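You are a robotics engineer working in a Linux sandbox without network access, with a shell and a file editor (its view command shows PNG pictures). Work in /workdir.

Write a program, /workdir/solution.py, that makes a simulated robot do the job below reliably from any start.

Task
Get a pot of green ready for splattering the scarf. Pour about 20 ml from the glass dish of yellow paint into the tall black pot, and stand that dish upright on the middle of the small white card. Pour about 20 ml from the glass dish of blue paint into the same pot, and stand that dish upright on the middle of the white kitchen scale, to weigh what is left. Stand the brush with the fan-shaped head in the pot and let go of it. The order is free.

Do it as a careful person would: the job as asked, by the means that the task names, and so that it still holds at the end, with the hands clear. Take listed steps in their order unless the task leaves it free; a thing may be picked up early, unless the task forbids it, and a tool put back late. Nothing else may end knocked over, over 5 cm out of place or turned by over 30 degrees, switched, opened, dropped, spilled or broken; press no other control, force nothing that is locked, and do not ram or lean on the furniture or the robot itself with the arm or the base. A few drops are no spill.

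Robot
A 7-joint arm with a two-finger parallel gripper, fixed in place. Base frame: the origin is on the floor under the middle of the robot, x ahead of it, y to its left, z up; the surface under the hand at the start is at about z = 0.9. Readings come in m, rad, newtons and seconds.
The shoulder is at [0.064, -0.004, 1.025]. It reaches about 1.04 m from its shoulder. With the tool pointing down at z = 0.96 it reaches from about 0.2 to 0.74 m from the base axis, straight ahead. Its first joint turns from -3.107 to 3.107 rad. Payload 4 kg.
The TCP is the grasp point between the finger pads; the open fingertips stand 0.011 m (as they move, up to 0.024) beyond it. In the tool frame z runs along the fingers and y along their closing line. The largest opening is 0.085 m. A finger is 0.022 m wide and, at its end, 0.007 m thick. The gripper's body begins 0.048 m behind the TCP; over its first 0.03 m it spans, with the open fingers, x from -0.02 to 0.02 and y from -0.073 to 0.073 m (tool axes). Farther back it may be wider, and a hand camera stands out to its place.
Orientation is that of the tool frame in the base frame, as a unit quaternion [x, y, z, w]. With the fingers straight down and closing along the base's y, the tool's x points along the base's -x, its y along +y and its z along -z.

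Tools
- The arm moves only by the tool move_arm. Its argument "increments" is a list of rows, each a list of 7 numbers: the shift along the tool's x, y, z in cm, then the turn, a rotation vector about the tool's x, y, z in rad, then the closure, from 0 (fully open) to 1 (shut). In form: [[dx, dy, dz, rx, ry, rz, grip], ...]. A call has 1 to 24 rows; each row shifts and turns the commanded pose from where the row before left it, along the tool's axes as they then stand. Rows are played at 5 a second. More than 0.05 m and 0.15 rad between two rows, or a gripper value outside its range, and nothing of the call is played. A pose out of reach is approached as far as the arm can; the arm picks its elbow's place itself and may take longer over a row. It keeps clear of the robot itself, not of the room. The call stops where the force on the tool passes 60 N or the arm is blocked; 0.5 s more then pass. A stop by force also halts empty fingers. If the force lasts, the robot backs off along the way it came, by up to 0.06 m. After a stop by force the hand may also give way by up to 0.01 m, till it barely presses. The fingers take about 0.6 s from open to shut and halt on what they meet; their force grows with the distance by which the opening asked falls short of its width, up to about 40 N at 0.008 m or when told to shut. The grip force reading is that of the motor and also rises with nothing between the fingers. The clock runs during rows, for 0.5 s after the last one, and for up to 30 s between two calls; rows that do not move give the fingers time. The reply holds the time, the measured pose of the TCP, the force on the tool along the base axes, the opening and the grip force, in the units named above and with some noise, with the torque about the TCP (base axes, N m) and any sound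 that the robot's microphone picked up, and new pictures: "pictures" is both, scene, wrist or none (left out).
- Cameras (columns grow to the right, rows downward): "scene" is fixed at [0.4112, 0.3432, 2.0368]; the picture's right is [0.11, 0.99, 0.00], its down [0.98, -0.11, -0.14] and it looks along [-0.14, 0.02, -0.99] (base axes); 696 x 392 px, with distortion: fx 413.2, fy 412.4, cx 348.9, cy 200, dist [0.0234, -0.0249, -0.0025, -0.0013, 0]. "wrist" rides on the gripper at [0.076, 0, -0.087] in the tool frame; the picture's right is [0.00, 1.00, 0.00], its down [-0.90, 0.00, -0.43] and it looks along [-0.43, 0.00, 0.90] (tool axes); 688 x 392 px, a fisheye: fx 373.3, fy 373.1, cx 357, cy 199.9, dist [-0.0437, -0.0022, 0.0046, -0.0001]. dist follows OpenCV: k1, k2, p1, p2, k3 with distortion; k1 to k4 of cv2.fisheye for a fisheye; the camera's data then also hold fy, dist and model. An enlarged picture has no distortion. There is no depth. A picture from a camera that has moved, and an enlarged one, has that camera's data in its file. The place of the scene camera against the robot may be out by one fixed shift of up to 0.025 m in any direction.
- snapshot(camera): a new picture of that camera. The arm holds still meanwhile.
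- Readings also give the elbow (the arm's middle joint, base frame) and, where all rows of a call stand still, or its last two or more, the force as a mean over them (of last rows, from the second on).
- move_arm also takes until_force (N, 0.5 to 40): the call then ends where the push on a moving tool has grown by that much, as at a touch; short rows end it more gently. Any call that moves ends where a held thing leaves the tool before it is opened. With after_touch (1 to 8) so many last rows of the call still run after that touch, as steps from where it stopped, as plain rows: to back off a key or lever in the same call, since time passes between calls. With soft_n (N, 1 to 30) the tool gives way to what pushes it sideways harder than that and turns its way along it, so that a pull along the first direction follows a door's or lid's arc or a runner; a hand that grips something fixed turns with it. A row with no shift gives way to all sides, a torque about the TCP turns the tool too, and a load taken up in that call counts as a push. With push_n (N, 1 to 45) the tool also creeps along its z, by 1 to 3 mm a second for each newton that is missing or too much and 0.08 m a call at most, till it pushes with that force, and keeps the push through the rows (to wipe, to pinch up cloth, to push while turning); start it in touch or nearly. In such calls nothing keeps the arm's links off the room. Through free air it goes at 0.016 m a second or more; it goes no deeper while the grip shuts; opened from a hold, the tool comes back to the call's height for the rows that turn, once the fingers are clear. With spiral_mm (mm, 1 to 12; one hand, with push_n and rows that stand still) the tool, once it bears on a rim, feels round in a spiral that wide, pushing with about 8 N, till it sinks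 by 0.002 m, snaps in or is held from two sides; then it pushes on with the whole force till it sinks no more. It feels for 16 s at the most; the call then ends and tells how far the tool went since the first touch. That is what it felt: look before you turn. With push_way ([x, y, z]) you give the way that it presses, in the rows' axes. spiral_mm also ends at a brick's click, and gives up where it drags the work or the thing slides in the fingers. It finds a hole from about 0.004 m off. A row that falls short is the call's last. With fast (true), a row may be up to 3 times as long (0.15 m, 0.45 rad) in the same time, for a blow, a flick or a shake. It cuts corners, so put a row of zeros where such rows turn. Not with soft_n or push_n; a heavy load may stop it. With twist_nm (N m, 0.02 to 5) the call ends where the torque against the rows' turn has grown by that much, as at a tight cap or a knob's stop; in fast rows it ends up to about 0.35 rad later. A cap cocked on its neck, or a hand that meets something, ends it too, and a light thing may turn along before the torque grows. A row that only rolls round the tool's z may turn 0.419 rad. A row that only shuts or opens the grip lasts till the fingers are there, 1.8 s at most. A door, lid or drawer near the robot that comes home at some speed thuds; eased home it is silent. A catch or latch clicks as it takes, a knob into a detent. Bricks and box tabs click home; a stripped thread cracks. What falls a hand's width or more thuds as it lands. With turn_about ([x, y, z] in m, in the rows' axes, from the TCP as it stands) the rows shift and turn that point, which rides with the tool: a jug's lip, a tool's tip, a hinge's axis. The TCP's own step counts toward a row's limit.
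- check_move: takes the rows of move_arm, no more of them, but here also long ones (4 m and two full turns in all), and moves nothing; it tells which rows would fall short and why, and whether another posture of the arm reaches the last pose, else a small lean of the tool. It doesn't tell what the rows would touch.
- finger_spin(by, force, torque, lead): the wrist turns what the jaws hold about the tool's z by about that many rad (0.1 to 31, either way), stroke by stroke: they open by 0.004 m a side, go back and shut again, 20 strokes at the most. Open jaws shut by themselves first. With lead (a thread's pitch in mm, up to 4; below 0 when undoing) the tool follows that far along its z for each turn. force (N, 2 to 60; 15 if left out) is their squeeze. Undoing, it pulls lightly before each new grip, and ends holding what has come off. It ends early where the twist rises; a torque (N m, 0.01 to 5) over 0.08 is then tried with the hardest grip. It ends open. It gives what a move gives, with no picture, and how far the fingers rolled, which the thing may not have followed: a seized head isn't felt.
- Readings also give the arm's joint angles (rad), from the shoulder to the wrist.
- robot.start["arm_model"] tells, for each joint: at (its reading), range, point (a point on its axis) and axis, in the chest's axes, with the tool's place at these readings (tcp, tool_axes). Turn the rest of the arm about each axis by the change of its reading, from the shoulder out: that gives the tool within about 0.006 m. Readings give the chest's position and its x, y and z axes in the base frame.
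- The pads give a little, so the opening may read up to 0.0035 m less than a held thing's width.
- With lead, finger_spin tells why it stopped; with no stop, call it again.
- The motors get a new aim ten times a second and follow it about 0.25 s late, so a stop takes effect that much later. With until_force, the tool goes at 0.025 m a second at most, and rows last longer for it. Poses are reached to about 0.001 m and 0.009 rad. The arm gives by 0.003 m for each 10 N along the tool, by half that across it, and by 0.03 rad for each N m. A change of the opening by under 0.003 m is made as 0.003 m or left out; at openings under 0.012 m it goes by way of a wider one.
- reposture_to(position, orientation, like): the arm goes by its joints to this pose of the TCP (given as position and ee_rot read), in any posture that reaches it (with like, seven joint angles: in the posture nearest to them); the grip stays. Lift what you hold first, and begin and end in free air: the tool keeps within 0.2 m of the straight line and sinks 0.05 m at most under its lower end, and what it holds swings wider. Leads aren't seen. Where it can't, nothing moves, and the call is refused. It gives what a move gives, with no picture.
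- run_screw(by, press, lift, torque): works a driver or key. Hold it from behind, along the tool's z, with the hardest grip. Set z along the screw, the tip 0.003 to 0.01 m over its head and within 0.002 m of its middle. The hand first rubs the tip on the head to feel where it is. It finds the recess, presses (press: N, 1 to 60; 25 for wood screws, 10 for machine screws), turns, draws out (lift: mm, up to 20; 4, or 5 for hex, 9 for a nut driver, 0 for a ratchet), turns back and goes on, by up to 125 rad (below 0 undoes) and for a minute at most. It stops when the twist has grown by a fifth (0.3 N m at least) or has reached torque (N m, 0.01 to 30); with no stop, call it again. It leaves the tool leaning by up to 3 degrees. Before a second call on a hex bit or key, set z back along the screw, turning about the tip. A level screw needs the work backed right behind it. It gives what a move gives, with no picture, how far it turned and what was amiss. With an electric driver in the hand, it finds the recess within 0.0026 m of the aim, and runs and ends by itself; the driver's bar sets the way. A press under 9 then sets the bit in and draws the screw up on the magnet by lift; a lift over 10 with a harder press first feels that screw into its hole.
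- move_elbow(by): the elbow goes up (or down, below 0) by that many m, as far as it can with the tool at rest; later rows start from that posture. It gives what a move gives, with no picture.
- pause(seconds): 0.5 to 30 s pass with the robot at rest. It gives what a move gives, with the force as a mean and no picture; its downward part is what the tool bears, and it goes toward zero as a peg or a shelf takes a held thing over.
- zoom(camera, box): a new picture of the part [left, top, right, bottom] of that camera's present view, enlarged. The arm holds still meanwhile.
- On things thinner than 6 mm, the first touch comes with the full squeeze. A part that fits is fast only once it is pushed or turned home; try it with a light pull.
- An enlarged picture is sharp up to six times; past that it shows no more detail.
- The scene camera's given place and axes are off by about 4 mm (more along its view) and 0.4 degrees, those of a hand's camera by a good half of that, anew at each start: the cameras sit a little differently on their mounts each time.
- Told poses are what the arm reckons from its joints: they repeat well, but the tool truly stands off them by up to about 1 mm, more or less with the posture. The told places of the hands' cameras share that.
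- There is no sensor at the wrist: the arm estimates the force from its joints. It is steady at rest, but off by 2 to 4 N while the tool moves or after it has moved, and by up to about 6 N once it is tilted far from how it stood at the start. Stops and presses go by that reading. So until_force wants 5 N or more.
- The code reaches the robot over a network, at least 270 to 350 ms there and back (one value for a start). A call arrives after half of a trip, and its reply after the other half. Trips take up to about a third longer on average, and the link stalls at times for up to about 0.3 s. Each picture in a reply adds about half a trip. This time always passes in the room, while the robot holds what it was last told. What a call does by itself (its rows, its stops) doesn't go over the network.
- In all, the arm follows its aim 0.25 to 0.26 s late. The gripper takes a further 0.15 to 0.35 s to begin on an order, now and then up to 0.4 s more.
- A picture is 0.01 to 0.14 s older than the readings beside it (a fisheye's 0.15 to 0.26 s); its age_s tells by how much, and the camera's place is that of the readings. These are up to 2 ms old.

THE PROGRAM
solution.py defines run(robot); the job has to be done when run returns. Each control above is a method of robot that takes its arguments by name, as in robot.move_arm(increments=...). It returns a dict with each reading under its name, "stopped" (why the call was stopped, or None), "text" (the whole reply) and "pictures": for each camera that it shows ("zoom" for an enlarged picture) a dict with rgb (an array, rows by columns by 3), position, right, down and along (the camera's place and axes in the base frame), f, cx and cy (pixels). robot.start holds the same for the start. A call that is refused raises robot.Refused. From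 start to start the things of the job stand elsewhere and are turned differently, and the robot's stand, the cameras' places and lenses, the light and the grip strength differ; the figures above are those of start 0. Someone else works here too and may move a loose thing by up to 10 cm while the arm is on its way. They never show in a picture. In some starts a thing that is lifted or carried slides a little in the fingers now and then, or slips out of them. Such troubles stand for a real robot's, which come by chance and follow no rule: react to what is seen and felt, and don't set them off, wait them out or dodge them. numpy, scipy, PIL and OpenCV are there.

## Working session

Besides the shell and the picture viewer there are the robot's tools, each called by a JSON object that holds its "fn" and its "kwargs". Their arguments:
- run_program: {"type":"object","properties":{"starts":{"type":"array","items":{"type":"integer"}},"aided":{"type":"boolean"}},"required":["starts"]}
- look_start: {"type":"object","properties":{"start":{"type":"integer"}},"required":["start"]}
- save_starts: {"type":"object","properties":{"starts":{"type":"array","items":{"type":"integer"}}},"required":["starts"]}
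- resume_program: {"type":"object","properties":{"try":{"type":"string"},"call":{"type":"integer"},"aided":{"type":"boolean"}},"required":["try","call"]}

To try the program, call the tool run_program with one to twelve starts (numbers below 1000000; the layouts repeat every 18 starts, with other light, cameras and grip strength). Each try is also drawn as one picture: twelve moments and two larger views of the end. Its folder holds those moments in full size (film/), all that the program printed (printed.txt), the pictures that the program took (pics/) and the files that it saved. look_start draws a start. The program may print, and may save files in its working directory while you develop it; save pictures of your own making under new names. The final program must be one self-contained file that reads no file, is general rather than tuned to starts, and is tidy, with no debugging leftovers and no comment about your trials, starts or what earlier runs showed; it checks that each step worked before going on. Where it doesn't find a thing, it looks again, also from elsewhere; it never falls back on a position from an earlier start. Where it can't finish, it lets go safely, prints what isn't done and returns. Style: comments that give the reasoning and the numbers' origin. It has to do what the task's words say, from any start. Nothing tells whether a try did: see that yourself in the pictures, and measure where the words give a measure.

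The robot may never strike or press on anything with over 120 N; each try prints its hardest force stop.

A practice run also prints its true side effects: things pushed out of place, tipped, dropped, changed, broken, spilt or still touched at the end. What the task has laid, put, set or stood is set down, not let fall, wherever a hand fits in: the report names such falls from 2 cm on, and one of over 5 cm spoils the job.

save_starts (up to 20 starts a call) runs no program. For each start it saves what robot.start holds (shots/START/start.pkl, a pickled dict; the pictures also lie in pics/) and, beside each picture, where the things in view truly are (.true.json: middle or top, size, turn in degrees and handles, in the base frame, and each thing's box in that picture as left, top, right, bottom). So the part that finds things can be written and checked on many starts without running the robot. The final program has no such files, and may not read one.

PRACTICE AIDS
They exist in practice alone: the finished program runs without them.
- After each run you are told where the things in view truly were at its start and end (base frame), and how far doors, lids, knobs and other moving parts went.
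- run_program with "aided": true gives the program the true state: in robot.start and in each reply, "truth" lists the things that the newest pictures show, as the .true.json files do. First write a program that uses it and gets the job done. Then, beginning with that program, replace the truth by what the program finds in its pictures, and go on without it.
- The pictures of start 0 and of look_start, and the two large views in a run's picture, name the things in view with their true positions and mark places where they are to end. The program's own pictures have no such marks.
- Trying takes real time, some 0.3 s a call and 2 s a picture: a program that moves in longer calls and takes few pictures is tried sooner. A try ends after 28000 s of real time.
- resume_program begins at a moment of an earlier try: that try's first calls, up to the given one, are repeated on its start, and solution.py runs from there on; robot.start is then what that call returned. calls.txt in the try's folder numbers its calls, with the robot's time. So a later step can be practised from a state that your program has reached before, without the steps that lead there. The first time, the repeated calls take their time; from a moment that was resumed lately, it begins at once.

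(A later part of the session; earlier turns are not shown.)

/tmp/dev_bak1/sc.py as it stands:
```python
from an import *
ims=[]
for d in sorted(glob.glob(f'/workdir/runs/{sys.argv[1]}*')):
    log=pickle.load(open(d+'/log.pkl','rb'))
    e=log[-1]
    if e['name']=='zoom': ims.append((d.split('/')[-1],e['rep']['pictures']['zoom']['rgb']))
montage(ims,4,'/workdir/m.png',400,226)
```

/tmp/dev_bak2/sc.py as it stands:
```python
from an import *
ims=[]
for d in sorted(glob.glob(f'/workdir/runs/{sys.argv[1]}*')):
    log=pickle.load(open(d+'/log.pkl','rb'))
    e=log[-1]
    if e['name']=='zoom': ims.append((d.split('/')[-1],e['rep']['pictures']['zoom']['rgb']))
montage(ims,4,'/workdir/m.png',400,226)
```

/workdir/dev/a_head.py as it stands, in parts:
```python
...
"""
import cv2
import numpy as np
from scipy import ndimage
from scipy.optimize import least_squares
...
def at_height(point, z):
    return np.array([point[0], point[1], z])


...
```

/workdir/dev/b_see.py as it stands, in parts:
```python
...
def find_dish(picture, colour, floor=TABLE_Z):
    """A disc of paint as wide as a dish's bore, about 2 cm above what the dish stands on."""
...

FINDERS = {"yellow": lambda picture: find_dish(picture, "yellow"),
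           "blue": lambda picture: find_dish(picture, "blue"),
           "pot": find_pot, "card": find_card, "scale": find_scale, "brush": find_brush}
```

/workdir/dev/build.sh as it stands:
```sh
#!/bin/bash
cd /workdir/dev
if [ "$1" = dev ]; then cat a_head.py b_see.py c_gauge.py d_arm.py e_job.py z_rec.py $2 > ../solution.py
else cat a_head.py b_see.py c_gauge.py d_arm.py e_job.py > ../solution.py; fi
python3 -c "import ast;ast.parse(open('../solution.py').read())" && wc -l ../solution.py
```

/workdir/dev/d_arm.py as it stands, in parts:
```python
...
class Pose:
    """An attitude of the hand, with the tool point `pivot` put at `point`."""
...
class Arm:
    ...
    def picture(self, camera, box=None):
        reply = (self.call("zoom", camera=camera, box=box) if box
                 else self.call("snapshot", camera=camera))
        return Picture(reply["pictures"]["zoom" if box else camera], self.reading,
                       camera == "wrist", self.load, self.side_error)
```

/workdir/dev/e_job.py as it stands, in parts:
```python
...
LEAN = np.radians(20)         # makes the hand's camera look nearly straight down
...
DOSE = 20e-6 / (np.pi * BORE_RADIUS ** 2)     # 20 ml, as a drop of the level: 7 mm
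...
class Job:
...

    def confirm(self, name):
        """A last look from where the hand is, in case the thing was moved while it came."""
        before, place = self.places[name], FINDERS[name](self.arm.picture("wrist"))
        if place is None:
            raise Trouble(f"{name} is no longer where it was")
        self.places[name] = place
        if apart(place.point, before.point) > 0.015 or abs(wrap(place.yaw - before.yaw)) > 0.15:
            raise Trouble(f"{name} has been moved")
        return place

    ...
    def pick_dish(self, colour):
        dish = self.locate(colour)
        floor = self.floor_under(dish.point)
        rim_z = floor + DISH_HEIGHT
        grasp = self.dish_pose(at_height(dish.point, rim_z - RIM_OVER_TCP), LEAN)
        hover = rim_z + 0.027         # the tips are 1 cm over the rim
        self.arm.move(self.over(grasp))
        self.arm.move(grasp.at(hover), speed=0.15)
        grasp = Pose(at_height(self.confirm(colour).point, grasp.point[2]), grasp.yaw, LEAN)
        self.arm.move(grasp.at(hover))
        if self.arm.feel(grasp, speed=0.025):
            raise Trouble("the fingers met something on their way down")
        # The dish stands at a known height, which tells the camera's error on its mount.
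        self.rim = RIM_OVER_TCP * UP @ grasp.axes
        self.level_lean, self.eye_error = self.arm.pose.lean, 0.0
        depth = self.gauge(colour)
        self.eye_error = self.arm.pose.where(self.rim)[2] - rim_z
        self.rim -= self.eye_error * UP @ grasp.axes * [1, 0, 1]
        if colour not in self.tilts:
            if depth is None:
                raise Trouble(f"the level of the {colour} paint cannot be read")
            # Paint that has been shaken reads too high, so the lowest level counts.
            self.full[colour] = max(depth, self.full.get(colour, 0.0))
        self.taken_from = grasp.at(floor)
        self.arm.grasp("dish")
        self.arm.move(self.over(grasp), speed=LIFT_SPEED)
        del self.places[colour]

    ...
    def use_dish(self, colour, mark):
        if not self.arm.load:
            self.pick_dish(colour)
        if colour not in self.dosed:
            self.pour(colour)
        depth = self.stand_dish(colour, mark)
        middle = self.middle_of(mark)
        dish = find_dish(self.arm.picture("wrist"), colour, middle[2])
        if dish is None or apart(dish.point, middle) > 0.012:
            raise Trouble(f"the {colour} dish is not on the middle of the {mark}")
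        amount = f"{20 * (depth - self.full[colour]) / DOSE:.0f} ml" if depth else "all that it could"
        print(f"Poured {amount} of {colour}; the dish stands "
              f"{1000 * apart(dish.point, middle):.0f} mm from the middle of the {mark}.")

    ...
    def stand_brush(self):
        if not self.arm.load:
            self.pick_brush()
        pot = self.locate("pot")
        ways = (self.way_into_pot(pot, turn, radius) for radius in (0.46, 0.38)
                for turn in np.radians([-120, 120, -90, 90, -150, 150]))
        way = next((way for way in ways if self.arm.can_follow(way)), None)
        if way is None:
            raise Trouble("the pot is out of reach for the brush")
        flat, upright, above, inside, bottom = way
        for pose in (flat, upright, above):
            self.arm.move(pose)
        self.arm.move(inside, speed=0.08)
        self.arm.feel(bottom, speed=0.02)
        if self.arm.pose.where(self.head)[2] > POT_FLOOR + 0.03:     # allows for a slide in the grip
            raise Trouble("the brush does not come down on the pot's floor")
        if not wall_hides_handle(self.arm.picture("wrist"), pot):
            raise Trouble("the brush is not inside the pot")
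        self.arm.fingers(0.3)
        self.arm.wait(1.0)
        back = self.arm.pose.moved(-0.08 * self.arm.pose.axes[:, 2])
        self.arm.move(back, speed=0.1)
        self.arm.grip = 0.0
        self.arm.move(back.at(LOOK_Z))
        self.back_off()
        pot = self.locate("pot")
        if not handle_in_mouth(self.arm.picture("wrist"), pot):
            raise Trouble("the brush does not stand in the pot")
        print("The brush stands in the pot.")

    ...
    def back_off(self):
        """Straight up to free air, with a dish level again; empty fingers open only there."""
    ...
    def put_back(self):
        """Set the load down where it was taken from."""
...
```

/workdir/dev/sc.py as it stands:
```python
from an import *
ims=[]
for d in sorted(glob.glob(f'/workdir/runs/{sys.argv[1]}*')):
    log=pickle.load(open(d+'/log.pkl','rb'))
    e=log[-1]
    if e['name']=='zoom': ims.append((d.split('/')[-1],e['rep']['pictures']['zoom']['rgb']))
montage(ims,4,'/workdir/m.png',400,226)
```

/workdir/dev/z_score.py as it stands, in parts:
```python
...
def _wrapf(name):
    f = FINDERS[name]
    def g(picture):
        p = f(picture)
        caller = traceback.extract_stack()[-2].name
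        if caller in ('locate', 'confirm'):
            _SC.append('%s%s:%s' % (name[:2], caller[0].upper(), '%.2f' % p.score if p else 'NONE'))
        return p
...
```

```bash
cd /workdir/dev; cat t8.py; python3 an.py 017_start723 calls 36 54 | cut -c1-200
```

```text
import sys
src=''.join(open(f).read() for f in ['a_head.py','b_see.py','c_gauge.py','d_arm.py','e_job.py']); exec(src)
from an import *
def gauges(run):
    log=load(run); se=side_error(Picture(log[0]['rep']['pictures']['wrist'],log[0]['rep'],True))
    last=log[0]['rep']
    for i,e in enumerate(log):
        if 'position' in e['rep']: last=e['rep']
        if e['name']=='zoom' and 'gauge' in e['at']:
            yield i,e,Picture(e['rep']['pictures']['zoom'],last,True,None,se),last
if __name__=='__main__':
    ims=[]
    for a in sys.argv[1:]:
        r,idx=a.split(':'); idx=[int(x) for x in idx.split(',')] if idx else None
        for i,e,p,last in gauges(r):
            if idx is None or i in idx: ims.append(('%s %d'%(r[-6:],i),p.rgb.astype(np.uint8)))
    montage(ims,4,'/workdir/m.png',450,450)
 36 move_arm  t 65.6 [0.2401 0.5336 0.9641] y  82 l 20.0 op0.0848 g 0.0 Fz 1.5 use_dish>pick_dish>move
 37 move_arm  t 68.6 [0.2394 0.534  0.9292] y  82 l 19.8 op0.0848 g 0.1 Fz 1.3 use_dish>pick_dish>feel
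 38 zoom      use_dish>pick_dish>_g>gauge>picture
 39 move_arm  t 70.9 [0.2394 0.5341 0.9298] y  82 l 20.0 op0.0664 g42.0 Fz 0.9 use_dish>pick_dish>grasp>fingers B[0.24, 0.537, 0.918]/0
 40 move_arm  t 75.9 [0.2393 0.533  1.0901] y  82 l 20.1 op0.0664 g41.9 Fz-0.3 use_dish>pick_dish>move B[0.24, 0.536, 1.079]/0
 41 move_arm  t 78.3 [0.0718 0.4888 1.1706] y  89 l 20.3 op0.0660 g40.8 Fz 0.4 use_dish>stand_dish>middle_of>locate>go_and_look>move B[0.072, 0.492, 1.162]/3
 42 snapshot  use_dish>stand_dish>middle_of>locate>go_and_look>picture B[0.072, 0.493, 1.162]/3
 43 zoom      use_dish>stand_dish>_g>gauge>picture B[0.072, 0.493, 1.161]/3
 44 check_mov use_dish>stand_dish>dish_pose>roomiest>can_follow B[0.072, 0.493, 1.162]/3
 45 move_arm  t 81.9 [0.0889 0.6109 1.0881] y  88 l 16.8 op0.0660 g40.8 Fz-0.3 use_dish>stand_dish>set_down>move B[0.089, 0.614, 1.079]/1
 46 move_arm  t 84.0 [0.0894 0.6103 0.9761] y  88 l 16.8 op0.0660 g40.6 Fz 0.5 use_dish>stand_dish>set_down>move B[0.089, 0.614, 0.967]/1
 47 snapshot  use_dish>stand_dish>set_down>picture
 48 move_arm  t 88.5 [0.0888 0.6113 0.9531] y  88 l 16.8 op0.0660 g40.5 Fz-0.8 use_dish>stand_dish>set_down>feel B[0.089, 0.614, 0.944]/1
 49 move_arm  t 91.3 [0.0894 0.6109 0.9449] y  88 l 17.6 op0.0660 g41.1 Fz 1.3 use_dish>stand_dish>set_down>feel STOP stopped in row 10: the force on the tool B[0.089, 0.614, 0.936]/0
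 50 move_arm  t 93.4 [0.0893 0.6109 0.9451] y  87 l 17.2 op0.0660 g40.3 Fz 2.5 use_dish>stand_dish>set_down>feel STOP stopped in row 6: the force on the tool 
 51 move_arm  t 95.2 [0.0893 0.6106 0.9449] y  87 l 17.2 op0.0852 g 0.1 Fz 1.4 use_dish>stand_dish>set_down>fingers
 52 zoom      use_dish>stand_dish>_g>gauge>picture
 53 move_arm  t 97.7 [0.0883 0.6114 1.0896] y  88 l 16.8 op0.0852 g 0.2 Fz 0.5 use_dish>stand_dish>move
 54 move_arm  t 99.7 [0.075  0.4873 1.1716] y  89 l 19.8 op0.0852 g 0.1 Fz 0.2 use_dish>middle_of>locate>go_and_look>move
```

```bash
cd /workdir/dev; python3 - <<'E'
s=open('a_head.py').read()
s=s.replace('''"""
import cv2
''','''"""
from functools import partial

import cv2
''')
open('a_head.py','w').write(s)
s=open('b_see.py').read()
s=s.replace('''FINDERS = {"yellow": lambda picture: find_dish(picture, "yellow"),
           "blue": lambda picture: find_dish(picture, "blue"),
''','''FINDERS = {"yellow": partial(find_dish, colour="yellow"), "blue": partial(find_dish, colour="blue"),
''')
open('b_see.py','w').write(s)
s=open('e_job.py').read()
s=s.replace('''    def confirm(self, name):''','''    def confirm(self, name, **known):''')
s=s.replace('''FINDERS[name](self.arm.picture("wrist"))
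        if place is None:''','''FINDERS[name](self.arm.picture("wrist"), **known)
        if place is None:''')
s=s.replace('''        grasp = Pose(at_height(self.confirm(colour).point, grasp.point[2]), grasp.yaw, LEAN)
''','''        dish = self.confirm(colour, floor=floor)
        grasp = Pose(at_height(dish.point, grasp.point[2]), grasp.yaw, LEAN)
''')
s=s.replace('''                    self.back_off()
                step(*arguments)
''','''                    self.back_off()
                if count == 4:        # a trouble that lasts may come from the grip
                    self.put_back()
                step(*arguments)
''')
s=s.replace('''        amount = f"{20 * (depth - self.full[colour]) / DOSE:.0f} ml" if depth else "all that it could"
        print(f"Poured {amount} of {colour}; the dish stands "
''','''        amount = f"about {20 * (depth - self.full[colour]) / DOSE:.0f} ml" if depth else "nearly all"
        print(f"By its level, {amount} of the {colour} is poured; the dish stands "
''')
open('e_job.py','w').write(s)
s=open('z_score.py').read()
s=s.replace("def g(picture):\n        p = f(picture)","def g(picture, **k):\n        p = f(picture, **k)")
open('z_score.py','w').write(s)
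E
./build.sh dev z_score.py
```

```text
1211 ../solution.py
```

{"fn": "run_program", "kwargs": {"starts": [110,113,114,116,117,119,120,121,122,123,124,125]}}

```text
start 110: the program ran to its end; ended at 265 s after 124 calls; force stops 0; side effects: none; picture: runs/018_start110/film.png
truly, at the start (base frame, m): yellow paint dish middle [0.472, 0.32, 0.918], turned -87.0 degrees; brush pot middle [0.365, 0.386, 0.962], turned 132.0 degrees; blank gift card middle [0.487, 0.067, 0.9], turned -63.0 degrees; blue paint dish middle [0.301, 0.503, 0.918], turned 158.0 degrees; kitchen scale pan top [0.126, 0.578, 0.918], turned -45.0 degrees; fan brush middle [0.3, 0.274, 0.904], turned -65.0 degrees; kitchen scale tare button middle [0.091, 0.466, 0.919], slid to -0.0 (shut 0.0, open 0.002)
truly, at the end (base frame, m): yellow paint dish middle [0.487, 0.068, 0.919], turned -166.0 degrees; brush pot middle [0.365, 0.386, 0.962], turned 132.0 degrees; blank gift card middle [0.487, 0.067, 0.9], turned -63.0 degrees; blue paint dish middle [0.127, 0.578, 0.936], turned -133.0 degrees; kitchen scale pan top [0.126, 0.578, 0.918], turned -45.0 degrees; fan brush middle [0.359, 0.403, 0.994], turned -64.0 degrees; kitchen scale tare button middle [0.091, 0.466, 0.919], slid to -0.0 (shut 0.0, open 0.002); kitchen scale middle [0.113, 0.566, 0.909], turned -45.0 degrees
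truly, parts that move: kitchen scale tare button slides from 0 (shut) to 2 (open) mm: -0 at the start, -0 to -0 on the way, -0 at the end
By its level, about 20 ml of the yellow is poured; the dish stands 1 mm from the middle of the card.
By its level, about 22 ml of the blue is poured; the dish stands 1 mm from the middle of the scale.
The brush stands in the pot.

start 113: the program ran to its end; ended at 284 s after 138 calls; force stops 0; side effects: none; picture: runs/018_start113/film.png
truly, at the start (base frame, m): yellow paint dish middle [0.536, 0.219, 0.918], turned 144.0 degrees; brush pot middle [0.394, 0.34, 0.962], turned 89.0 degrees; blank gift card middle [0.56, -0.013, 0.9], turned 178.0 degrees; blue paint dish middle [0.258, 0.425, 0.918], turned 82.0 degrees; kitchen scale pan top [0.126, 0.508, 0.918], turned -45.0 degrees; fan brush middle [0.39, 0.15, 0.904], turned -28.0 degrees; kitchen scale tare button middle [0.091, 0.395, 0.919], slid to -0.0 (shut 0.0, open 0.002); kitchen scale middle [0.113, 0.495, 0.909], turned -45.0 degrees
truly, at the end (base frame, m): yellow paint dish middle [0.562, -0.011, 0.919], turned 104.0 degrees; brush pot middle [0.394, 0.34, 0.962], turned 89.0 degrees; blank gift card middle [0.56, -0.013, 0.9], turned 178.0 degrees; blue paint dish middle [0.126, 0.509, 0.936], turned 66.0 degrees; kitchen scale pan top [0.126, 0.508, 0.918], turned -45.0 degrees; fan brush middle [0.388, 0.357, 0.994], turned -75.0 degrees; kitchen scale tare button middle [0.091, 0.395, 0.919], slid to -0.0 (shut 0.0, open 0.002); kitchen scale middle [0.113, 0.495, 0.909], turned -45.0 degrees
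truly, parts that move: kitchen scale tare button slides from 0 (shut) to 2 (open) mm: -0 at the start, -0 to -0 on the way, -0 at the end
Trouble: the dish has slipped out of the fingers.
By its level, about 15 ml of the yellow is poured; the dish stands 3 mm from the middle of the card.
By its level, about 20 ml of the blue is poured; the dish stands 2 mm from the middle of the scale.
The brush stands in the pot.

start 114: the program ran to its end; ended at 279 s after 124 calls; force stops 0; side effects: none; picture: runs/018_start114/film.png
truly, at the start (base frame, m): yellow paint dish middle [0.451, -0.135, 0.918], turned -173.0 degrees; brush pot middle [0.449, 0.061, 0.962], turned 100.0 degrees; blank gift card middle [0.483, -0.428, 0.9], turned 72.0 degrees; blue paint dish middle [0.485, 0.212, 0.918], turned -44.0 degrees; kitchen scale pan top [0.448, 0.37, 0.918], turned -90.0 degrees; fan brush middle [0.336, -0.076, 0.904], turned 94.0 degrees
truly, at the end (base frame, m): yellow paint dish middle [0.486, -0.427, 0.919], turned 157.0 degrees; brush pot middle [0.449, 0.061, 0.962], turned 100.0 degrees; blank gift card middle [0.483, -0.428, 0.9], turned 72.0 degrees; blue paint dish middle [0.445, 0.372, 0.936], turned -47.0 degrees; kitchen scale pan top [0.448, 0.37, 0.918], turned -90.0 degrees; fan brush middle [0.454, 0.08, 0.995], turned -110.0 degrees; kitchen scale tare button middle [0.344, 0.315, 0.919], slid to -0.0 (shut 0.0, open 0.002); kitchen scale middle [0.43, 0.37, 0.909], turned -90.0 degrees
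truly, parts that move: kitchen scale tare button slides from 0 (shut) to 2 (open) mm: -0 at the start, -0 to -0 on the way, -0 at the end
By its level, about 17 ml of the yellow is poured; the dish stands 4 mm from the middle of the card.
By its level, about 17 ml of the blue is poured; the dish stands 4 mm from the middle of the scale.
The brush stands in the pot.

start 116: the program ran to its end; ended at 263 s after 124 calls; force stops 0; side effects: none; picture: runs/018_start116/film.png
truly, at the start (base frame, m): yellow paint dish middle [0.489, 0.338, 0.918], turned 137.0 degrees; brush pot middle [0.339, 0.432, 0.962], turned 122.0 degrees; blank gift card middle [0.645, -0.039, 0.9], turned -95.0 degrees; blue paint dish middle [0.25, 0.488, 0.918], turned -132.0 degrees; kitchen scale pan top [0.126, 0.578, 0.918], turned -45.0 degrees; fan brush middle [0.443, 0.158, 0.904], turned 118.0 degrees
truly, at the end (base frame, m): yellow paint dish middle [0.647, -0.04, 0.919], turned 101.0 degrees; brush pot middle [0.339, 0.432, 0.962], turned 122.0 degrees; blank gift card middle [0.645, -0.039, 0.9], turned -95.0 degrees; blue paint dish middle [0.125, 0.58, 0.936], turned -52.0 degrees; kitchen scale pan top [0.126, 0.578, 0.918], turned -45.0 degrees; fan brush middle [0.328, 0.448, 0.995], turned -61.0 degrees; kitchen scale tare button middle [0.091, 0.466, 0.919], slid to -0.0 (shut 0.0, open 0.002); kitchen scale middle [0.113, 0.566, 0.909], turned -45.0 degrees
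truly, parts that move: kitchen scale tare button slides from 0 (shut) to 2 (open) mm: -0 at the start, -0 to -0 on the way, -0 at the end
By its level, about 14 ml of the yellow is poured; the dish stands 1 mm from the middle of the card.
By its level, about 16 ml of the blue is poured; the dish stands 2 mm from the middle of the scale.
The brush stands in the pot.

start 117: the program ran to its end; ended at 268 s after 124 calls; force stops 0; side effects: none; picture: runs/018_start117/film.png
truly, at the start (base frame, m): yellow paint dish middle [0.547, 0.292, 0.918], turned 36.0 degrees; brush pot middle [0.435, 0.398, 0.962], turned 130.0 degrees; blank gift card middle [0.655, 0.105, 0.9], turned 63.0 degrees; blue paint dish middle [0.29, 0.467, 0.918], turned -129.0 degrees; kitchen scale pan top [0.161, 0.543, 0.918], turned -45.0 degrees; fan brush middle [0.283, 0.253, 0.904], turned 131.0 degrees; kitchen scale tare button middle [0.127, 0.431, 0.919], slid to -0.0 (shut 0.0, open 0.002)
truly, at the end (base frame, m): yellow paint dish middle [0.652, 0.111, 0.919], turned 26.0 degrees; brush pot middle [0.435, 0.398, 0.962], turned 130.0 degrees; blank gift card middle [0.655, 0.105, 0.9], turned 63.0 degrees; blue paint dish middle [0.156, 0.544, 0.936], turned -167.0 degrees; kitchen scale pan top [0.161, 0.543, 0.918], turned -45.0 degrees; fan brush middle [0.429, 0.418, 0.996], turned -77.0 degrees; kitchen scale tare button middle [0.127, 0.431, 0.919], slid to -0.0 (shut 0.0, open 0.002); kitchen scale middle [0.148, 0.53, 0.909], turned -45.0 degrees
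truly, parts that move: kitchen scale tare button slides from 0 (shut) to 2 (open) mm: -0 at the start, -0 to -0 on the way, -0 at the end
By its level, about 17 ml of the yellow is poured; the dish stands 6 mm from the middle of the card.
By its level, about 20 ml of the blue is poured; the dish stands 5 mm from the middle of the scale.
The brush stands in the pot.

start 119: the program ran to its end; ended at 293 s after 135 calls; force stops 0; side effects: none; picture: runs/018_start119/film.png
truly, at the start (base frame, m): yellow paint dish middle [0.532, 0.251, 0.918], turned 141.0 degrees; brush pot middle [0.418, 0.381, 0.962], turned 172.0 degrees; blank gift card middle [0.568, 0.012, 0.9], turned -14.0 degrees; blue paint dish middle [0.276, 0.448, 0.918], turned -66.0 degrees; kitchen scale pan top [0.126, 0.578, 0.918], turned -45.0 degrees; fan brush middle [0.329, 0.22, 0.904], turned 128.0 degrees
truly, at the end (base frame, m): yellow paint dish middle [0.569, 0.012, 0.919], turned 114.0 degrees; brush pot middle [0.418, 0.381, 0.962], turned 172.0 degrees; blank gift card middle [0.568, 0.012, 0.9], turned -14.0 degrees; blue paint dish middle [0.126, 0.58, 0.936], turned -48.0 degrees; kitchen scale pan top [0.126, 0.578, 0.918], turned -45.0 degrees; fan brush middle [0.415, 0.398, 0.995], turned -73.0 degrees; kitchen scale tare button middle [0.091, 0.466, 0.919], slid to -0.0 (shut 0.0, open 0.002); kitchen scale middle [0.113, 0.566, 0.909], turned -45.0 degrees
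truly, parts that move: kitchen scale tare button slides from 0 (shut) to 2 (open) mm: -0 at the start, -0 to -0 on the way, -0 at the end
By its level, about 22 ml of the yellow is poured; the dish stands 1 mm from the middle of the card.
By its level, about 21 ml of the blue is poured; the dish stands 3 mm from the middle of the scale.
Trouble: brush seems to have been moved.
The brush stands in the pot.

start 120: the program ran to its end; ended at 356 s after 153 calls; force stops 0; side effects: none; picture: runs/018_start120/film.png
truly, at the start (base frame, m): yellow paint dish middle [0.621, -0.104, 0.918], turned -4.0 degrees; brush pot middle [0.549, -0.01, 0.962], turned -86.0 degrees; blank gift card middle [0.586, -0.432, 0.9], turned -19.0 degrees; blue paint dish middle [0.56, 0.133, 0.918], turned -174.0 degrees; kitchen scale pan top [0.548, 0.32, 0.918], turned -90.0 degrees; fan brush middle [0.463, -0.154, 0.904], turned 158.0 degrees
truly, at the end (base frame, m): yellow paint dish middle [0.585, -0.433, 0.919], turned -114.0 degrees; brush pot middle [0.549, -0.01, 0.962], turned -86.0 degrees; blank gift card middle [0.586, -0.432, 0.9], turned -19.0 degrees; blue paint dish middle [0.547, 0.318, 0.936], turned -132.0 degrees; kitchen scale pan top [0.548, 0.32, 0.918], turned -90.0 degrees; fan brush middle [0.561, 0.003, 0.994], turned -122.0 degrees; kitchen scale tare button middle [0.444, 0.265, 0.919], slid to -0.0 (shut 0.0, open 0.002); kitchen scale middle [0.53, 0.32, 0.909], turned -90.0 degrees
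truly, parts that move: kitchen scale tare button slides from 0 (shut) to 2 (open) mm: -0 at the start, -0 to -0 on the way, -0 at the end
By its level, about 18 ml of the yellow is poured; the dish stands 1 mm from the middle of the card.
By its level, about 23 ml of the blue is poured; the dish stands 1 mm from the middle of the scale.
Trouble: the brush has slipped out of the fingers.
The brush stands in the pot.

start 121: the program ran to its end; ended at 282 s after 124 calls; force stops 0; side effects: none; picture: runs/018_start121/film.png
truly, at the start (base frame, m): yellow paint dish middle [0.542, 0.364, 0.918], turned -128.0 degrees; brush pot middle [0.427, 0.44, 0.962], turned -119.0 degrees; blank gift card middle [0.749, 0.092, 0.9], turned 32.0 degrees; blue paint dish middle [0.353, 0.528, 0.918], turned 116.0 degrees; kitchen scale pan top [0.161, 0.614, 0.918], turned -45.0 degrees; fan brush middle [0.364, 0.257, 0.904], turned 167.0 degrees
truly, at the end (base frame, m): yellow paint dish middle [0.75, 0.094, 0.919], turned 173.0 degrees; brush pot middle [0.427, 0.44, 0.962], turned -119.0 degrees; blank gift card middle [0.749, 0.092, 0.9], turned 32.0 degrees; blue paint dish middle [0.159, 0.614, 0.936], turned -164.0 degrees; kitchen scale pan top [0.161, 0.614, 0.918], turned -45.0 degrees; fan brush middle [0.421, 0.458, 0.995], turned -68.0 degrees; kitchen scale tare button middle [0.126, 0.501, 0.919], slid to -0.0 (shut 0.0, open 0.002); kitchen scale middle [0.148, 0.601, 0.909], turned -45.0 degrees
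truly, parts that move: kitchen scale tare button slides from 0 (shut) to 2 (open) mm: -0 at the start, -0 to -0 on the way, -0 at the end
By its level, about 19 ml of the yellow is poured; the dish stands 3 mm from the middle of the card.
By its level, about 17 ml of the blue is poured; the dish stands 2 mm from the middle of the scale.
The brush stands in the pot.

start 122: the program ran to its end; ended at 276 s after 124 calls; force stops 0; side effects: none; picture: runs/018_start122/film.png
truly, at the start (base frame, m): yellow paint dish middle [0.554, 0.316, 0.918], turned 179.0 degrees; brush pot middle [0.471, 0.41, 0.962], turned -14.0 degrees; blank gift card middle [0.661, 0.205, 0.9], turned 157.0 degrees; blue paint dish middle [0.288, 0.483, 0.918], turned 53.0 degrees; kitchen scale pan top [0.161, 0.614, 0.918], turned -45.0 degrees; fan brush middle [0.478, 0.141, 0.904], turned 163.0 degrees
truly, at the end (base frame, m): yellow paint dish middle [0.663, 0.206, 0.919], turned 124.0 degrees; brush pot middle [0.471, 0.41, 0.962], turned -14.0 degrees; blank gift card middle [0.661, 0.205, 0.9], turned 157.0 degrees; blue paint dish middle [0.158, 0.613, 0.936], turned 66.0 degrees; kitchen scale pan top [0.161, 0.614, 0.918], turned -45.0 degrees; fan brush middle [0.467, 0.427, 0.994], turned -75.0 degrees; kitchen scale tare button middle [0.126, 0.501, 0.919], slid to -0.0 (shut 0.0, open 0.002); kitchen scale middle [0.148, 0.601, 0.909], turned -45.0 degrees
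truly, parts that move: kitchen scale tare button slides from 0 (shut) to 2 (open) mm: -0 at the start, -0 to -0 on the way, -0 at the end
By its level, about 16 ml of the yellow is poured; the dish stands 2 mm from the middle of the card.
By its level, about 21 ml of the blue is poured; the dish stands 4 mm from the middle of the scale.
The brush stands in the pot.

start 123: the program ran to its end; ended at 264 s after 124 calls; force stops 0; side effects: none; picture: runs/018_start123/film.png
truly, at the start (base frame, m): yellow paint dish middle [0.559, 0.228, 0.918], turned -56.0 degrees; brush pot middle [0.484, 0.343, 0.962], turned -67.0 degrees; blank gift card middle [0.656, 0.143, 0.9], turned -61.0 degrees; blue paint dish middle [0.307, 0.473, 0.918], turned -173.0 degrees; kitchen scale pan top [0.196, 0.578, 0.918], turned -45.0 degrees; fan brush middle [0.379, 0.267, 0.904], turned -21.0 degrees; kitchen scale tare button middle [0.162, 0.466, 0.919], slid to -0.0 (shut 0.0, open 0.002); kitchen scale middle [0.184, 0.566, 0.909], turned -45.0 degrees
truly, at the end (base frame, m): yellow paint dish middle [0.658, 0.141, 0.919], turned -88.0 degrees; brush pot middle [0.484, 0.343, 0.962], turned -67.0 degrees; blank gift card middle [0.656, 0.143, 0.9], turned -61.0 degrees; blue paint dish middle [0.197, 0.577, 0.936], turned 154.0 degrees; kitchen scale pan top [0.196, 0.578, 0.918], turned -45.0 degrees; fan brush middle [0.481, 0.361, 0.995], turned -80.0 degrees; kitchen scale tare button middle [0.162, 0.466, 0.919], slid to -0.0 (shut 0.0, open 0.002); kitchen scale middle [0.184, 0.566, 0.909], turned -45.0 degrees
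truly, parts that move: kitchen scale tare button slides from 0 (shut) to 2 (open) mm: -0 at the start, -0 to -0 on the way, -0 at the end
By its level, about 16 ml of the yellow is poured; the dish stands 1 mm from the middle of the card.
By its level, about 18 ml of the blue is poured; the dish stands 1 mm from the middle of the scale.
The brush stands in the pot.

start 124: the program ran to its end; ended at 322 s after 153 calls; force stops 0; side effects: none; picture: runs/018_start124/film.png
truly, at the start (base frame, m): yellow paint dish middle [0.543, 0.309, 0.918], turned 15.0 degrees; brush pot middle [0.421, 0.445, 0.962], turned -53.0 degrees; blank gift card middle [0.586, 0.09, 0.9], turned -2.0 degrees; blue paint dish middle [0.346, 0.54, 0.918], turned 148.0 degrees; kitchen scale pan top [0.161, 0.614, 0.918], turned -45.0 degrees; fan brush middle [0.294, 0.369, 0.904], turned -61.0 degrees
truly, at the end (base frame, m): yellow paint dish middle [0.588, 0.09, 0.919], turned -6.0 degrees; brush pot middle [0.421, 0.445, 0.962], turned -53.0 degrees; blank gift card middle [0.586, 0.09, 0.9], turned -2.0 degrees; blue paint dish middle [0.163, 0.614, 0.936], turned -144.0 degrees; kitchen scale pan top [0.161, 0.614, 0.918], turned -45.0 degrees; fan brush middle [0.415, 0.463, 0.995], turned -69.0 degrees; kitchen scale tare button middle [0.126, 0.501, 0.919], slid to -0.0 (shut 0.0, open 0.002); kitchen scale middle [0.148, 0.601, 0.909], turned -45.0 degrees
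truly, parts that move: kitchen scale tare button slides from 0 (shut) to 2 (open) mm: -0 at the start, -0 to -0 on the way, -0 at the end
Trouble: the dish has slipped out of the fingers.
By its level, about 18 ml of the yellow is poured; the dish stands 2 mm from the middle of the card.
By its level, about 16 ml of the blue is poured; the dish stands 1 mm from the middle of the scale.
Trouble: brush seems to have been moved.
The brush stands in the pot.

start 125: the program ran to its end; ended at 294 s after 139 calls; force stops 0; side effects: none; picture: runs/018_start125/film.png
truly, at the start (base frame, m): yellow paint dish middle [0.511, 0.288, 0.918], turned 52.0 degrees; brush pot middle [0.4, 0.413, 0.962], turned -61.0 degrees; blank gift card middle [0.598, 0.097, 0.9], turned -126.0 degrees; blue paint dish middle [0.294, 0.535, 0.918], turned -170.0 degrees; kitchen scale pan top [0.126, 0.578, 0.918], turned -45.0 degrees; fan brush middle [0.268, 0.308, 0.904], turned -74.0 degrees; kitchen scale tare button middle [0.091, 0.466, 0.919], slid to -0.0 (shut 0.0, open 0.002); kitchen scale middle [0.113, 0.566, 0.909], turned -45.0 degrees
truly, at the end (base frame, m): yellow paint dish middle [0.599, 0.099, 0.919], turned 29.0 degrees; brush pot middle [0.4, 0.413, 0.962], turned -61.0 degrees; blank gift card middle [0.598, 0.097, 0.9], turned -126.0 degrees; blue paint dish middle [0.126, 0.58, 0.936], turned 167.0 degrees; kitchen scale pan top [0.126, 0.578, 0.918], turned -45.0 degrees; fan brush middle [0.393, 0.43, 0.995], turned -66.0 degrees; kitchen scale tare button middle [0.091, 0.466, 0.919], slid to -0.0 (shut 0.0, open 0.002); kitchen scale middle [0.113, 0.566, 0.909], turned -45.0 degrees
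truly, parts that move: kitchen scale tare button slides from 0 (shut) to 2 (open) mm: -0 at the start, -0 to -0 on the way, -0 at the end
By its level, about 18 ml of the yellow is poured; the dish stands 3 mm from the middle of the card.
By its level, about 19 ml of the blue is poured; the dish stands 4 mm from the middle of the scale.
Trouble: brush seems to have been moved.
The brush stands in the pot.
```

```bash
cd /workdir/dev; for d in /workdir/runs/018*; do echo $(basename $d); cat $d/margins.txt; done; python3 sc.py 018
```

```text
018_start110
yeL:1.00 yeC:0.90 poL:0.95 poC:0.63 caL:0.81 outl:1.00(78,268) caL:0.77 blL:0.99 blC:0.90 poL:0.87 poC:0.60 scL:0.75 outl:1.00(329,413) scL:0.87 brL:2.46 brC:2.48 poL:0.65 wall:92/141 poL:0.85 mouth:28
ypi s95 x0 z-3 l19.9 d13.7 | ych s87 x0 z-4 l19.9 d13.7 | ych s89 x-0 z-5 l20.1 d13.5 | ypo s71 x-0 z-5 l20.3 d20.6 | yst s84 x1 z-4 l21.3 d20.6 | yst s116 x1 z-5 l21.1 d20.7 | bpi s83 x0 z-4 l20.0 d12.2 | bch s74 x-0 z-5 l18.9 d12.8 | bch s92 x0 z-6 l19.3 d12.1 | bpo s71 x-1 z-5 l20.0 d19.6 | bst s80 x0 z-5 l20.2 d19.5 | bst s118 x1 z-6 l19.7 d19.8
018_start113
yeL:1.00 yeC:0.90 yeL:1.00 yeC:0.89 poL:0.98 poC:0.62 caL:0.88 outl:1.00(146,274) caL:0.89 blL:1.00 blC:0.90 poL:0.92 poC:0.62 scL:0.75 outl:1.00(341,445) scL:0.89 brL:2.47 brC:2.46 poL:0.63 wall:51/152 poL:0.85 mouth:31
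ypi s95 x2 z-7 l19.7 d13.3 | ypi s64 x1 z-6 l20.0 d12.1 | ych s82 x1 z-5 l20.3 d13.4 | ych s59 x0 z-5 l20.1 d12.6 | ypo s65 x-0 z-4 l19.8 d18.8 | yst s78 x-1 z-4 l19.6 d18.3 | yst s119 x-0 z-5 l19.2 d18.4 | bpi s98 x4 z-6 l19.9 d12.3 | bch s76 x3 z-4 l19.8 d12.5 | bch s68 x2 z-4 l19.8 d12.6 | bpo s60 x3 z-4 l20.0 d19.3 | bst s77 x3 z-3 l20.2 d19.1 | bst s120 x4 z-4 l20.1 d19.2
018_start114
yeL:1.00 yeC:0.90 poL:0.95 poC:0.60 caL:0.93 outl:1.00(80,254) caL:0.91 blL:0.99 blC:0.90 poL:0.89 poC:0.60 scL:0.76 outl:1.00(312,416) scL:0.87 brL:2.45 brC:2.46 poL:0.64 wall:64/175 poL:0.87 mouth:24
ypi s98 x0 z-2 l20.3 d13.5 | ych s106 x3 z-4 l22.9 d12.2 | ych s91 x5 z-4 l22.8 d14.1 | ypo s65 x5 z-4 l22.8 d19.6 | yst s92 x2 z-4 l22.7 d18.7 | yst s117 x3 z-4 l22.7 d19.3 | bpi s100 x1 z-1 l19.9 d12.2 | bch s84 x1 z-4 l19.9 d12.0 | bch s86 x2 z-4 l19.9 d11.9 | bpo s72 x3 z-4 l20.0 d17.5 | bst s91 x2 z-4 l20.0 d17.8 | bst s120 x1 z-4 l19.9 d18.0
018_start116
yeL:1.00 yeC:0.90 poL:0.99 poC:0.62 caL:0.97 outl:1.00(113,278) caL:0.90 blL:1.00 blC:0.90 poL:0.92 poC:0.60 scL:0.76 outl:1.00(309,454) scL:0.88 brL:2.41 brC:2.44 poL:0.66 wall:63/162 poL:0.89 mouth:26
ypi s95 x1 z-6 l20.0 d13.4 | ych s80 x1 z-5 l20.4 d13.1 | ych s77 x2 z-5 l20.3 d14.0 | ypo s66 x2 z-4 l20.3 d19.4 | yst s74 x1 z-8 l16.6 d19.0 | yst s119 x1 z-8 l16.5 d18.4 | bpi s85 x2 z-5 l20.0 d12.0 | bch s70 x1 z-4 l20.2 d11.8 | bch s77 x2 z-4 l19.8 d12.5 | bpo s66 x2 z-3 l19.6 d17.7 | bst s79 x3 z-3 l19.6 d17.1 | bst s120 x3 z-3 l19.5 d17.7
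018_start117
yeL:1.00 yeC:0.91 poL:0.97 poC:0.58 caL:0.89 outl:1.00(90,239) caL:0.95 blL:1.00 blC:0.90 poL:0.91 poC:0.58 scL:0.74 outl:1.00(301,444) scL:0.85 brL:2.45 brC:2.50 poL:0.65 wall:58/166 poL:0.87 mouth:30
ypi s93 x-1 z-4 l20.1 d13.4 | ych s87 x-0 z-5 l20.6 d13.2 | ych s78 x0 z-5 l20.6 d13.7 | ypo s70 x-0 z-5 l20.5 d19.7 | yst s78 x-2 z-5 l20.2 d18.5 | yst s97 x-3 z-11 l20.1 d19.5 | bpi s99 x-0 z-2 l20.1 d12.2 | bch s77 x1 z-5 l20.1 d12.2 | bch s68 x-0 z-6 l19.3 d11.5 | bpo s67 x-0 z-5 l19.3 d19.2 | bst s77 x1 z-5 l19.3 d19.1 | bst s120 x0 z-6 l19.6 d19.2
018_start119
yeL:1.00 yeC:0.90 poL:0.98 poC:0.64 caL:0.93 outl:1.00(150,271) caL:0.90 blL:1.00 blC:0.90 poL:0.94 poC:0.63 scL:0.76 outl:1.00(337,406) scL:0.88 brL:2.43 brC:2.48 brL:2.33 brL:2.40 brC:2.46 poL:0.67 wall:48/149 poL:0.91 mouth:29
ypi s85 x1 z-4 l20.2 d13.4 | ych s63 x1 z-5 l20.2 d13.3 | ych s83 x-1 z-6 l19.7 d13.9 | ypo s70 x-2 z-5 l19.7 d20.6 | yst s72 x0 z-4 l19.7 d20.4 | yst s116 x0 z-5 l19.9 d21.2 | bpi s94 x1 z-4 l19.7 d12.3 | bch s65 x1 z-6 l19.1 d12.5 | bch s79 x-0 z-6 l19.1 d12.4 | bpo s66 x-1 z-6 l19.0 d19.5 | bst s57 x1 z-5 l18.9 d19.5 | bst s116 x1 z-6 l18.9 d19.6
018_start120
yeL:1.00 yeC:0.90 poL:0.97 poC:0.64 caL:0.98 outl:1.00(145,267) caL:0.94 blL:0.99 blC:0.90 poL:0.93 poC:0.63 poC:0.57 scL:0.74 outl:1.00(329,356) scL:0.87 brL:2.43 brC:2.36 brL:1.69 brL:2.34 brC:2.23 poL:0.66 wall:61/166 poL:0.87 mouth:29
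ypi s89 x0 z-5 l19.9 d13.6 | ych s68 x0 z-6 l20.2 d13.5 | ych s75 x0 z-6 l20.4 d13.5 | ypo s61 x-0 z-6 l20.6 d19.9 | yst s75 x1 z-10 l18.4 d21.0 | yst s106 x1 z-10 l18.5 d19.8 | bpi s78 x2 z-5 l20.2 d12.0 | bch s59 x1 z-5 l20.1 d10.9 | bch s73 x-1 z-5 l19.7 d10.7 | bpo s68 x-0 z-7 l15.2 d14.8 | bpo s67 x0 z-7 l15.2 d20.4 | bst s76 x1 z-6 l15.2 d22.3 | bst s120 x1 z-7 l15.3 d20.1
018_start121
yeL:1.00 yeC:0.90 poL:0.96 poC:0.62 caL:0.92 outl:1.00(136,264) caL:0.94 blL:0.99 blC:0.90 poL:0.90 poC:0.60 scL:0.75 outl:1.00(298,451) scL:0.87 brL:2.46 brC:2.47 poL:0.63 wall:69/175 poL:0.84 mouth:26
ypi s98 x-1 z-2 l19.9 d13.4 | ych s83 x0 z-5 l20.2 d13.2 | ych s78 x-0 z-6 l20.3 d13.7 | ypo s65 x-0 z-5 l20.6 d20.0 | yst s90 x0 z-6 l20.6 d20.0 | yst s114 x0 z-6 l20.8 d20.0 | bpi s85 x-1 z-3 l19.9 d12.0 | bch s75 x1 z-5 l20.6 d11.7 | bch s85 x-1 z-6 l20.4 d12.5 | bpo s71 x-1 z-6 l20.3 d18.0 | bst s84 x0 z-5 l20.3 d17.9 | bst s120 x1 z-6 l20.1 d17.9
018_start122
yeL:1.00 yeC:0.90 poL:0.96 poC:0.61 caL:0.93 outl:0.98(108,242) caL:0.91 blL:1.00 blC:0.90 poL:0.90 poC:0.62 scL:0.74 outl:1.00(296,442) scL:0.87 brL:2.42 brC:2.43 poL:0.61 wall:81/178 poL:0.82 mouth:30
ypi s100 x-0 z-4 l20.1 d13.5 | ych s79 x1 z-8 l19.9 d14.0 | ych s75 x2 z-8 l19.8 d14.1 | ypo s67 x1 z-8 l19.7 d19.2 | yst s75 x0 z-8 l19.5 d19.5 | yst s114 x-0 z-8 l19.5 d19.1 | bpi s98 x-0 z-3 l20.1 d12.1 | bch s75 x1 z-6 l19.7 d12.1 | bch s70 x1 z-5 l19.8 d11.9 | bpo s62 x1 z-5 l20.3 d19.2 | bst s73 x1 z-6 l20.3 d19.3 | bst s114 x1 z-9 l20.3 d19.4
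018_start123
yeL:1.00 yeC:0.90 poL:0.98 poC:0.64 caL:0.97 outl:1.00(76,265) caL:0.92 blL:1.00 blC:0.90 poL:0.96 poC:0.65 scL:0.73 outl:1.00(303,436) scL:0.87 brL:2.49 brC:2.48 poL:0.66 wall:43/142 poL:0.90 mouth:31
ypi s97 x2 z-8 l20.0 d13.6 | ych s86 x2 z-5 l20.9 d13.4 | ych s79 x2 z-5 l20.9 d14.1 | ypo s64 x2 z-5 l21.0 d19.6 | yst s86 x1 z-5 l20.9 d19.2 | yst s118 x2 z-6 l21.0 d19.2 | bpi s99 x4 z-7 l19.9 d12.2 | bch s77 x3 z-4 l19.9 d12.2 | bch s69 x3 z-5 l19.8 d10.6 | bpo s64 x3 z-4 l19.9 d18.6 | bst s84 x2 z-4 l19.9 d18.6 | bst s118 x2 z-5 l20.1 d18.4
018_start124
yeL:1.00 yeC:0.90 yeL:1.00 yeC:0.90 poL:0.99 poC:0.65 caL:0.95 outl:1.00(142,259) caL:0.91 blL:1.00 blC:0.90 poL:0.95 poC:0.63 scL:0.74 outl:1.00(332,403) scL:0.87 brL:2.48 brC:2.48 brL:2.49 brL:2.49 brC:2.46 poL:0.67 wall:95/132 poL:0.89 mouth:28
ypi s97 x3 z-5 l19.9 d13.4 | ypi s78 x2 z-6 l20.3 d12.2 | ych s75 x1 z-4 l20.6 d12.0 | ych s61 x2 z-4 l20.4 d12.7 | ypo s60 x2 z-4 l20.4 d19.8 | yst s72 x1 z-4 l20.5 d19.2 | yst s116 x1 z-5 l20.6 d19.7 | bpi s87 x2 z-5 l20.0 d12.1 | bch s69 x1 z-4 l20.6 d11.8 | bch s71 x2 z-4 l20.2 d12.7 | bpo s61 x2 z-4 l20.1 d17.5 | bst s79 x1 z-4 l19.9 d17.3 | bst s108 x0 z-9 l19.8 d17.8
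018_start125
yeL:1.00 yeC:0.90 poL:0.97 poC:0.62 caL:0.90 outl:1.00(105,244) caL:0.93 blL:1.00 blC:0.90 poL:0.93 poC:0.62 scL:0.76 outl:1.00(371,403) scL:0.88 brL:2.48 brC:2.47 brL:1.83 brL:2.47 brC:2.46 poL:0.65 wall:60/164 poL:0.88 mouth:29
ypi s95 x2 z-6 l20.0 d13.4 | ych s82 x2 z-5 l20.7 d13.2 | ych s83 x2 z-5 l20.7 d13.8 | ypo s65 x2 z-5 l20.8 d19.8 | yst s80 x1 z-5 l20.8 d19.3 | yst s117 x1 z-5 l20.6 d19.8 | bpi s97 x2 z-5 l19.9 d12.2 | bch s79 x2 z-5 l19.9 d12.2 | bch s80 x2 z-5 l19.9 d12.1 | bpo s70 x2 z-5 l20.1 d18.8 | bst s74 x2 z-5 l20.1 d18.5 | bst s120 x2 z-6 l20.1 d18.8
```

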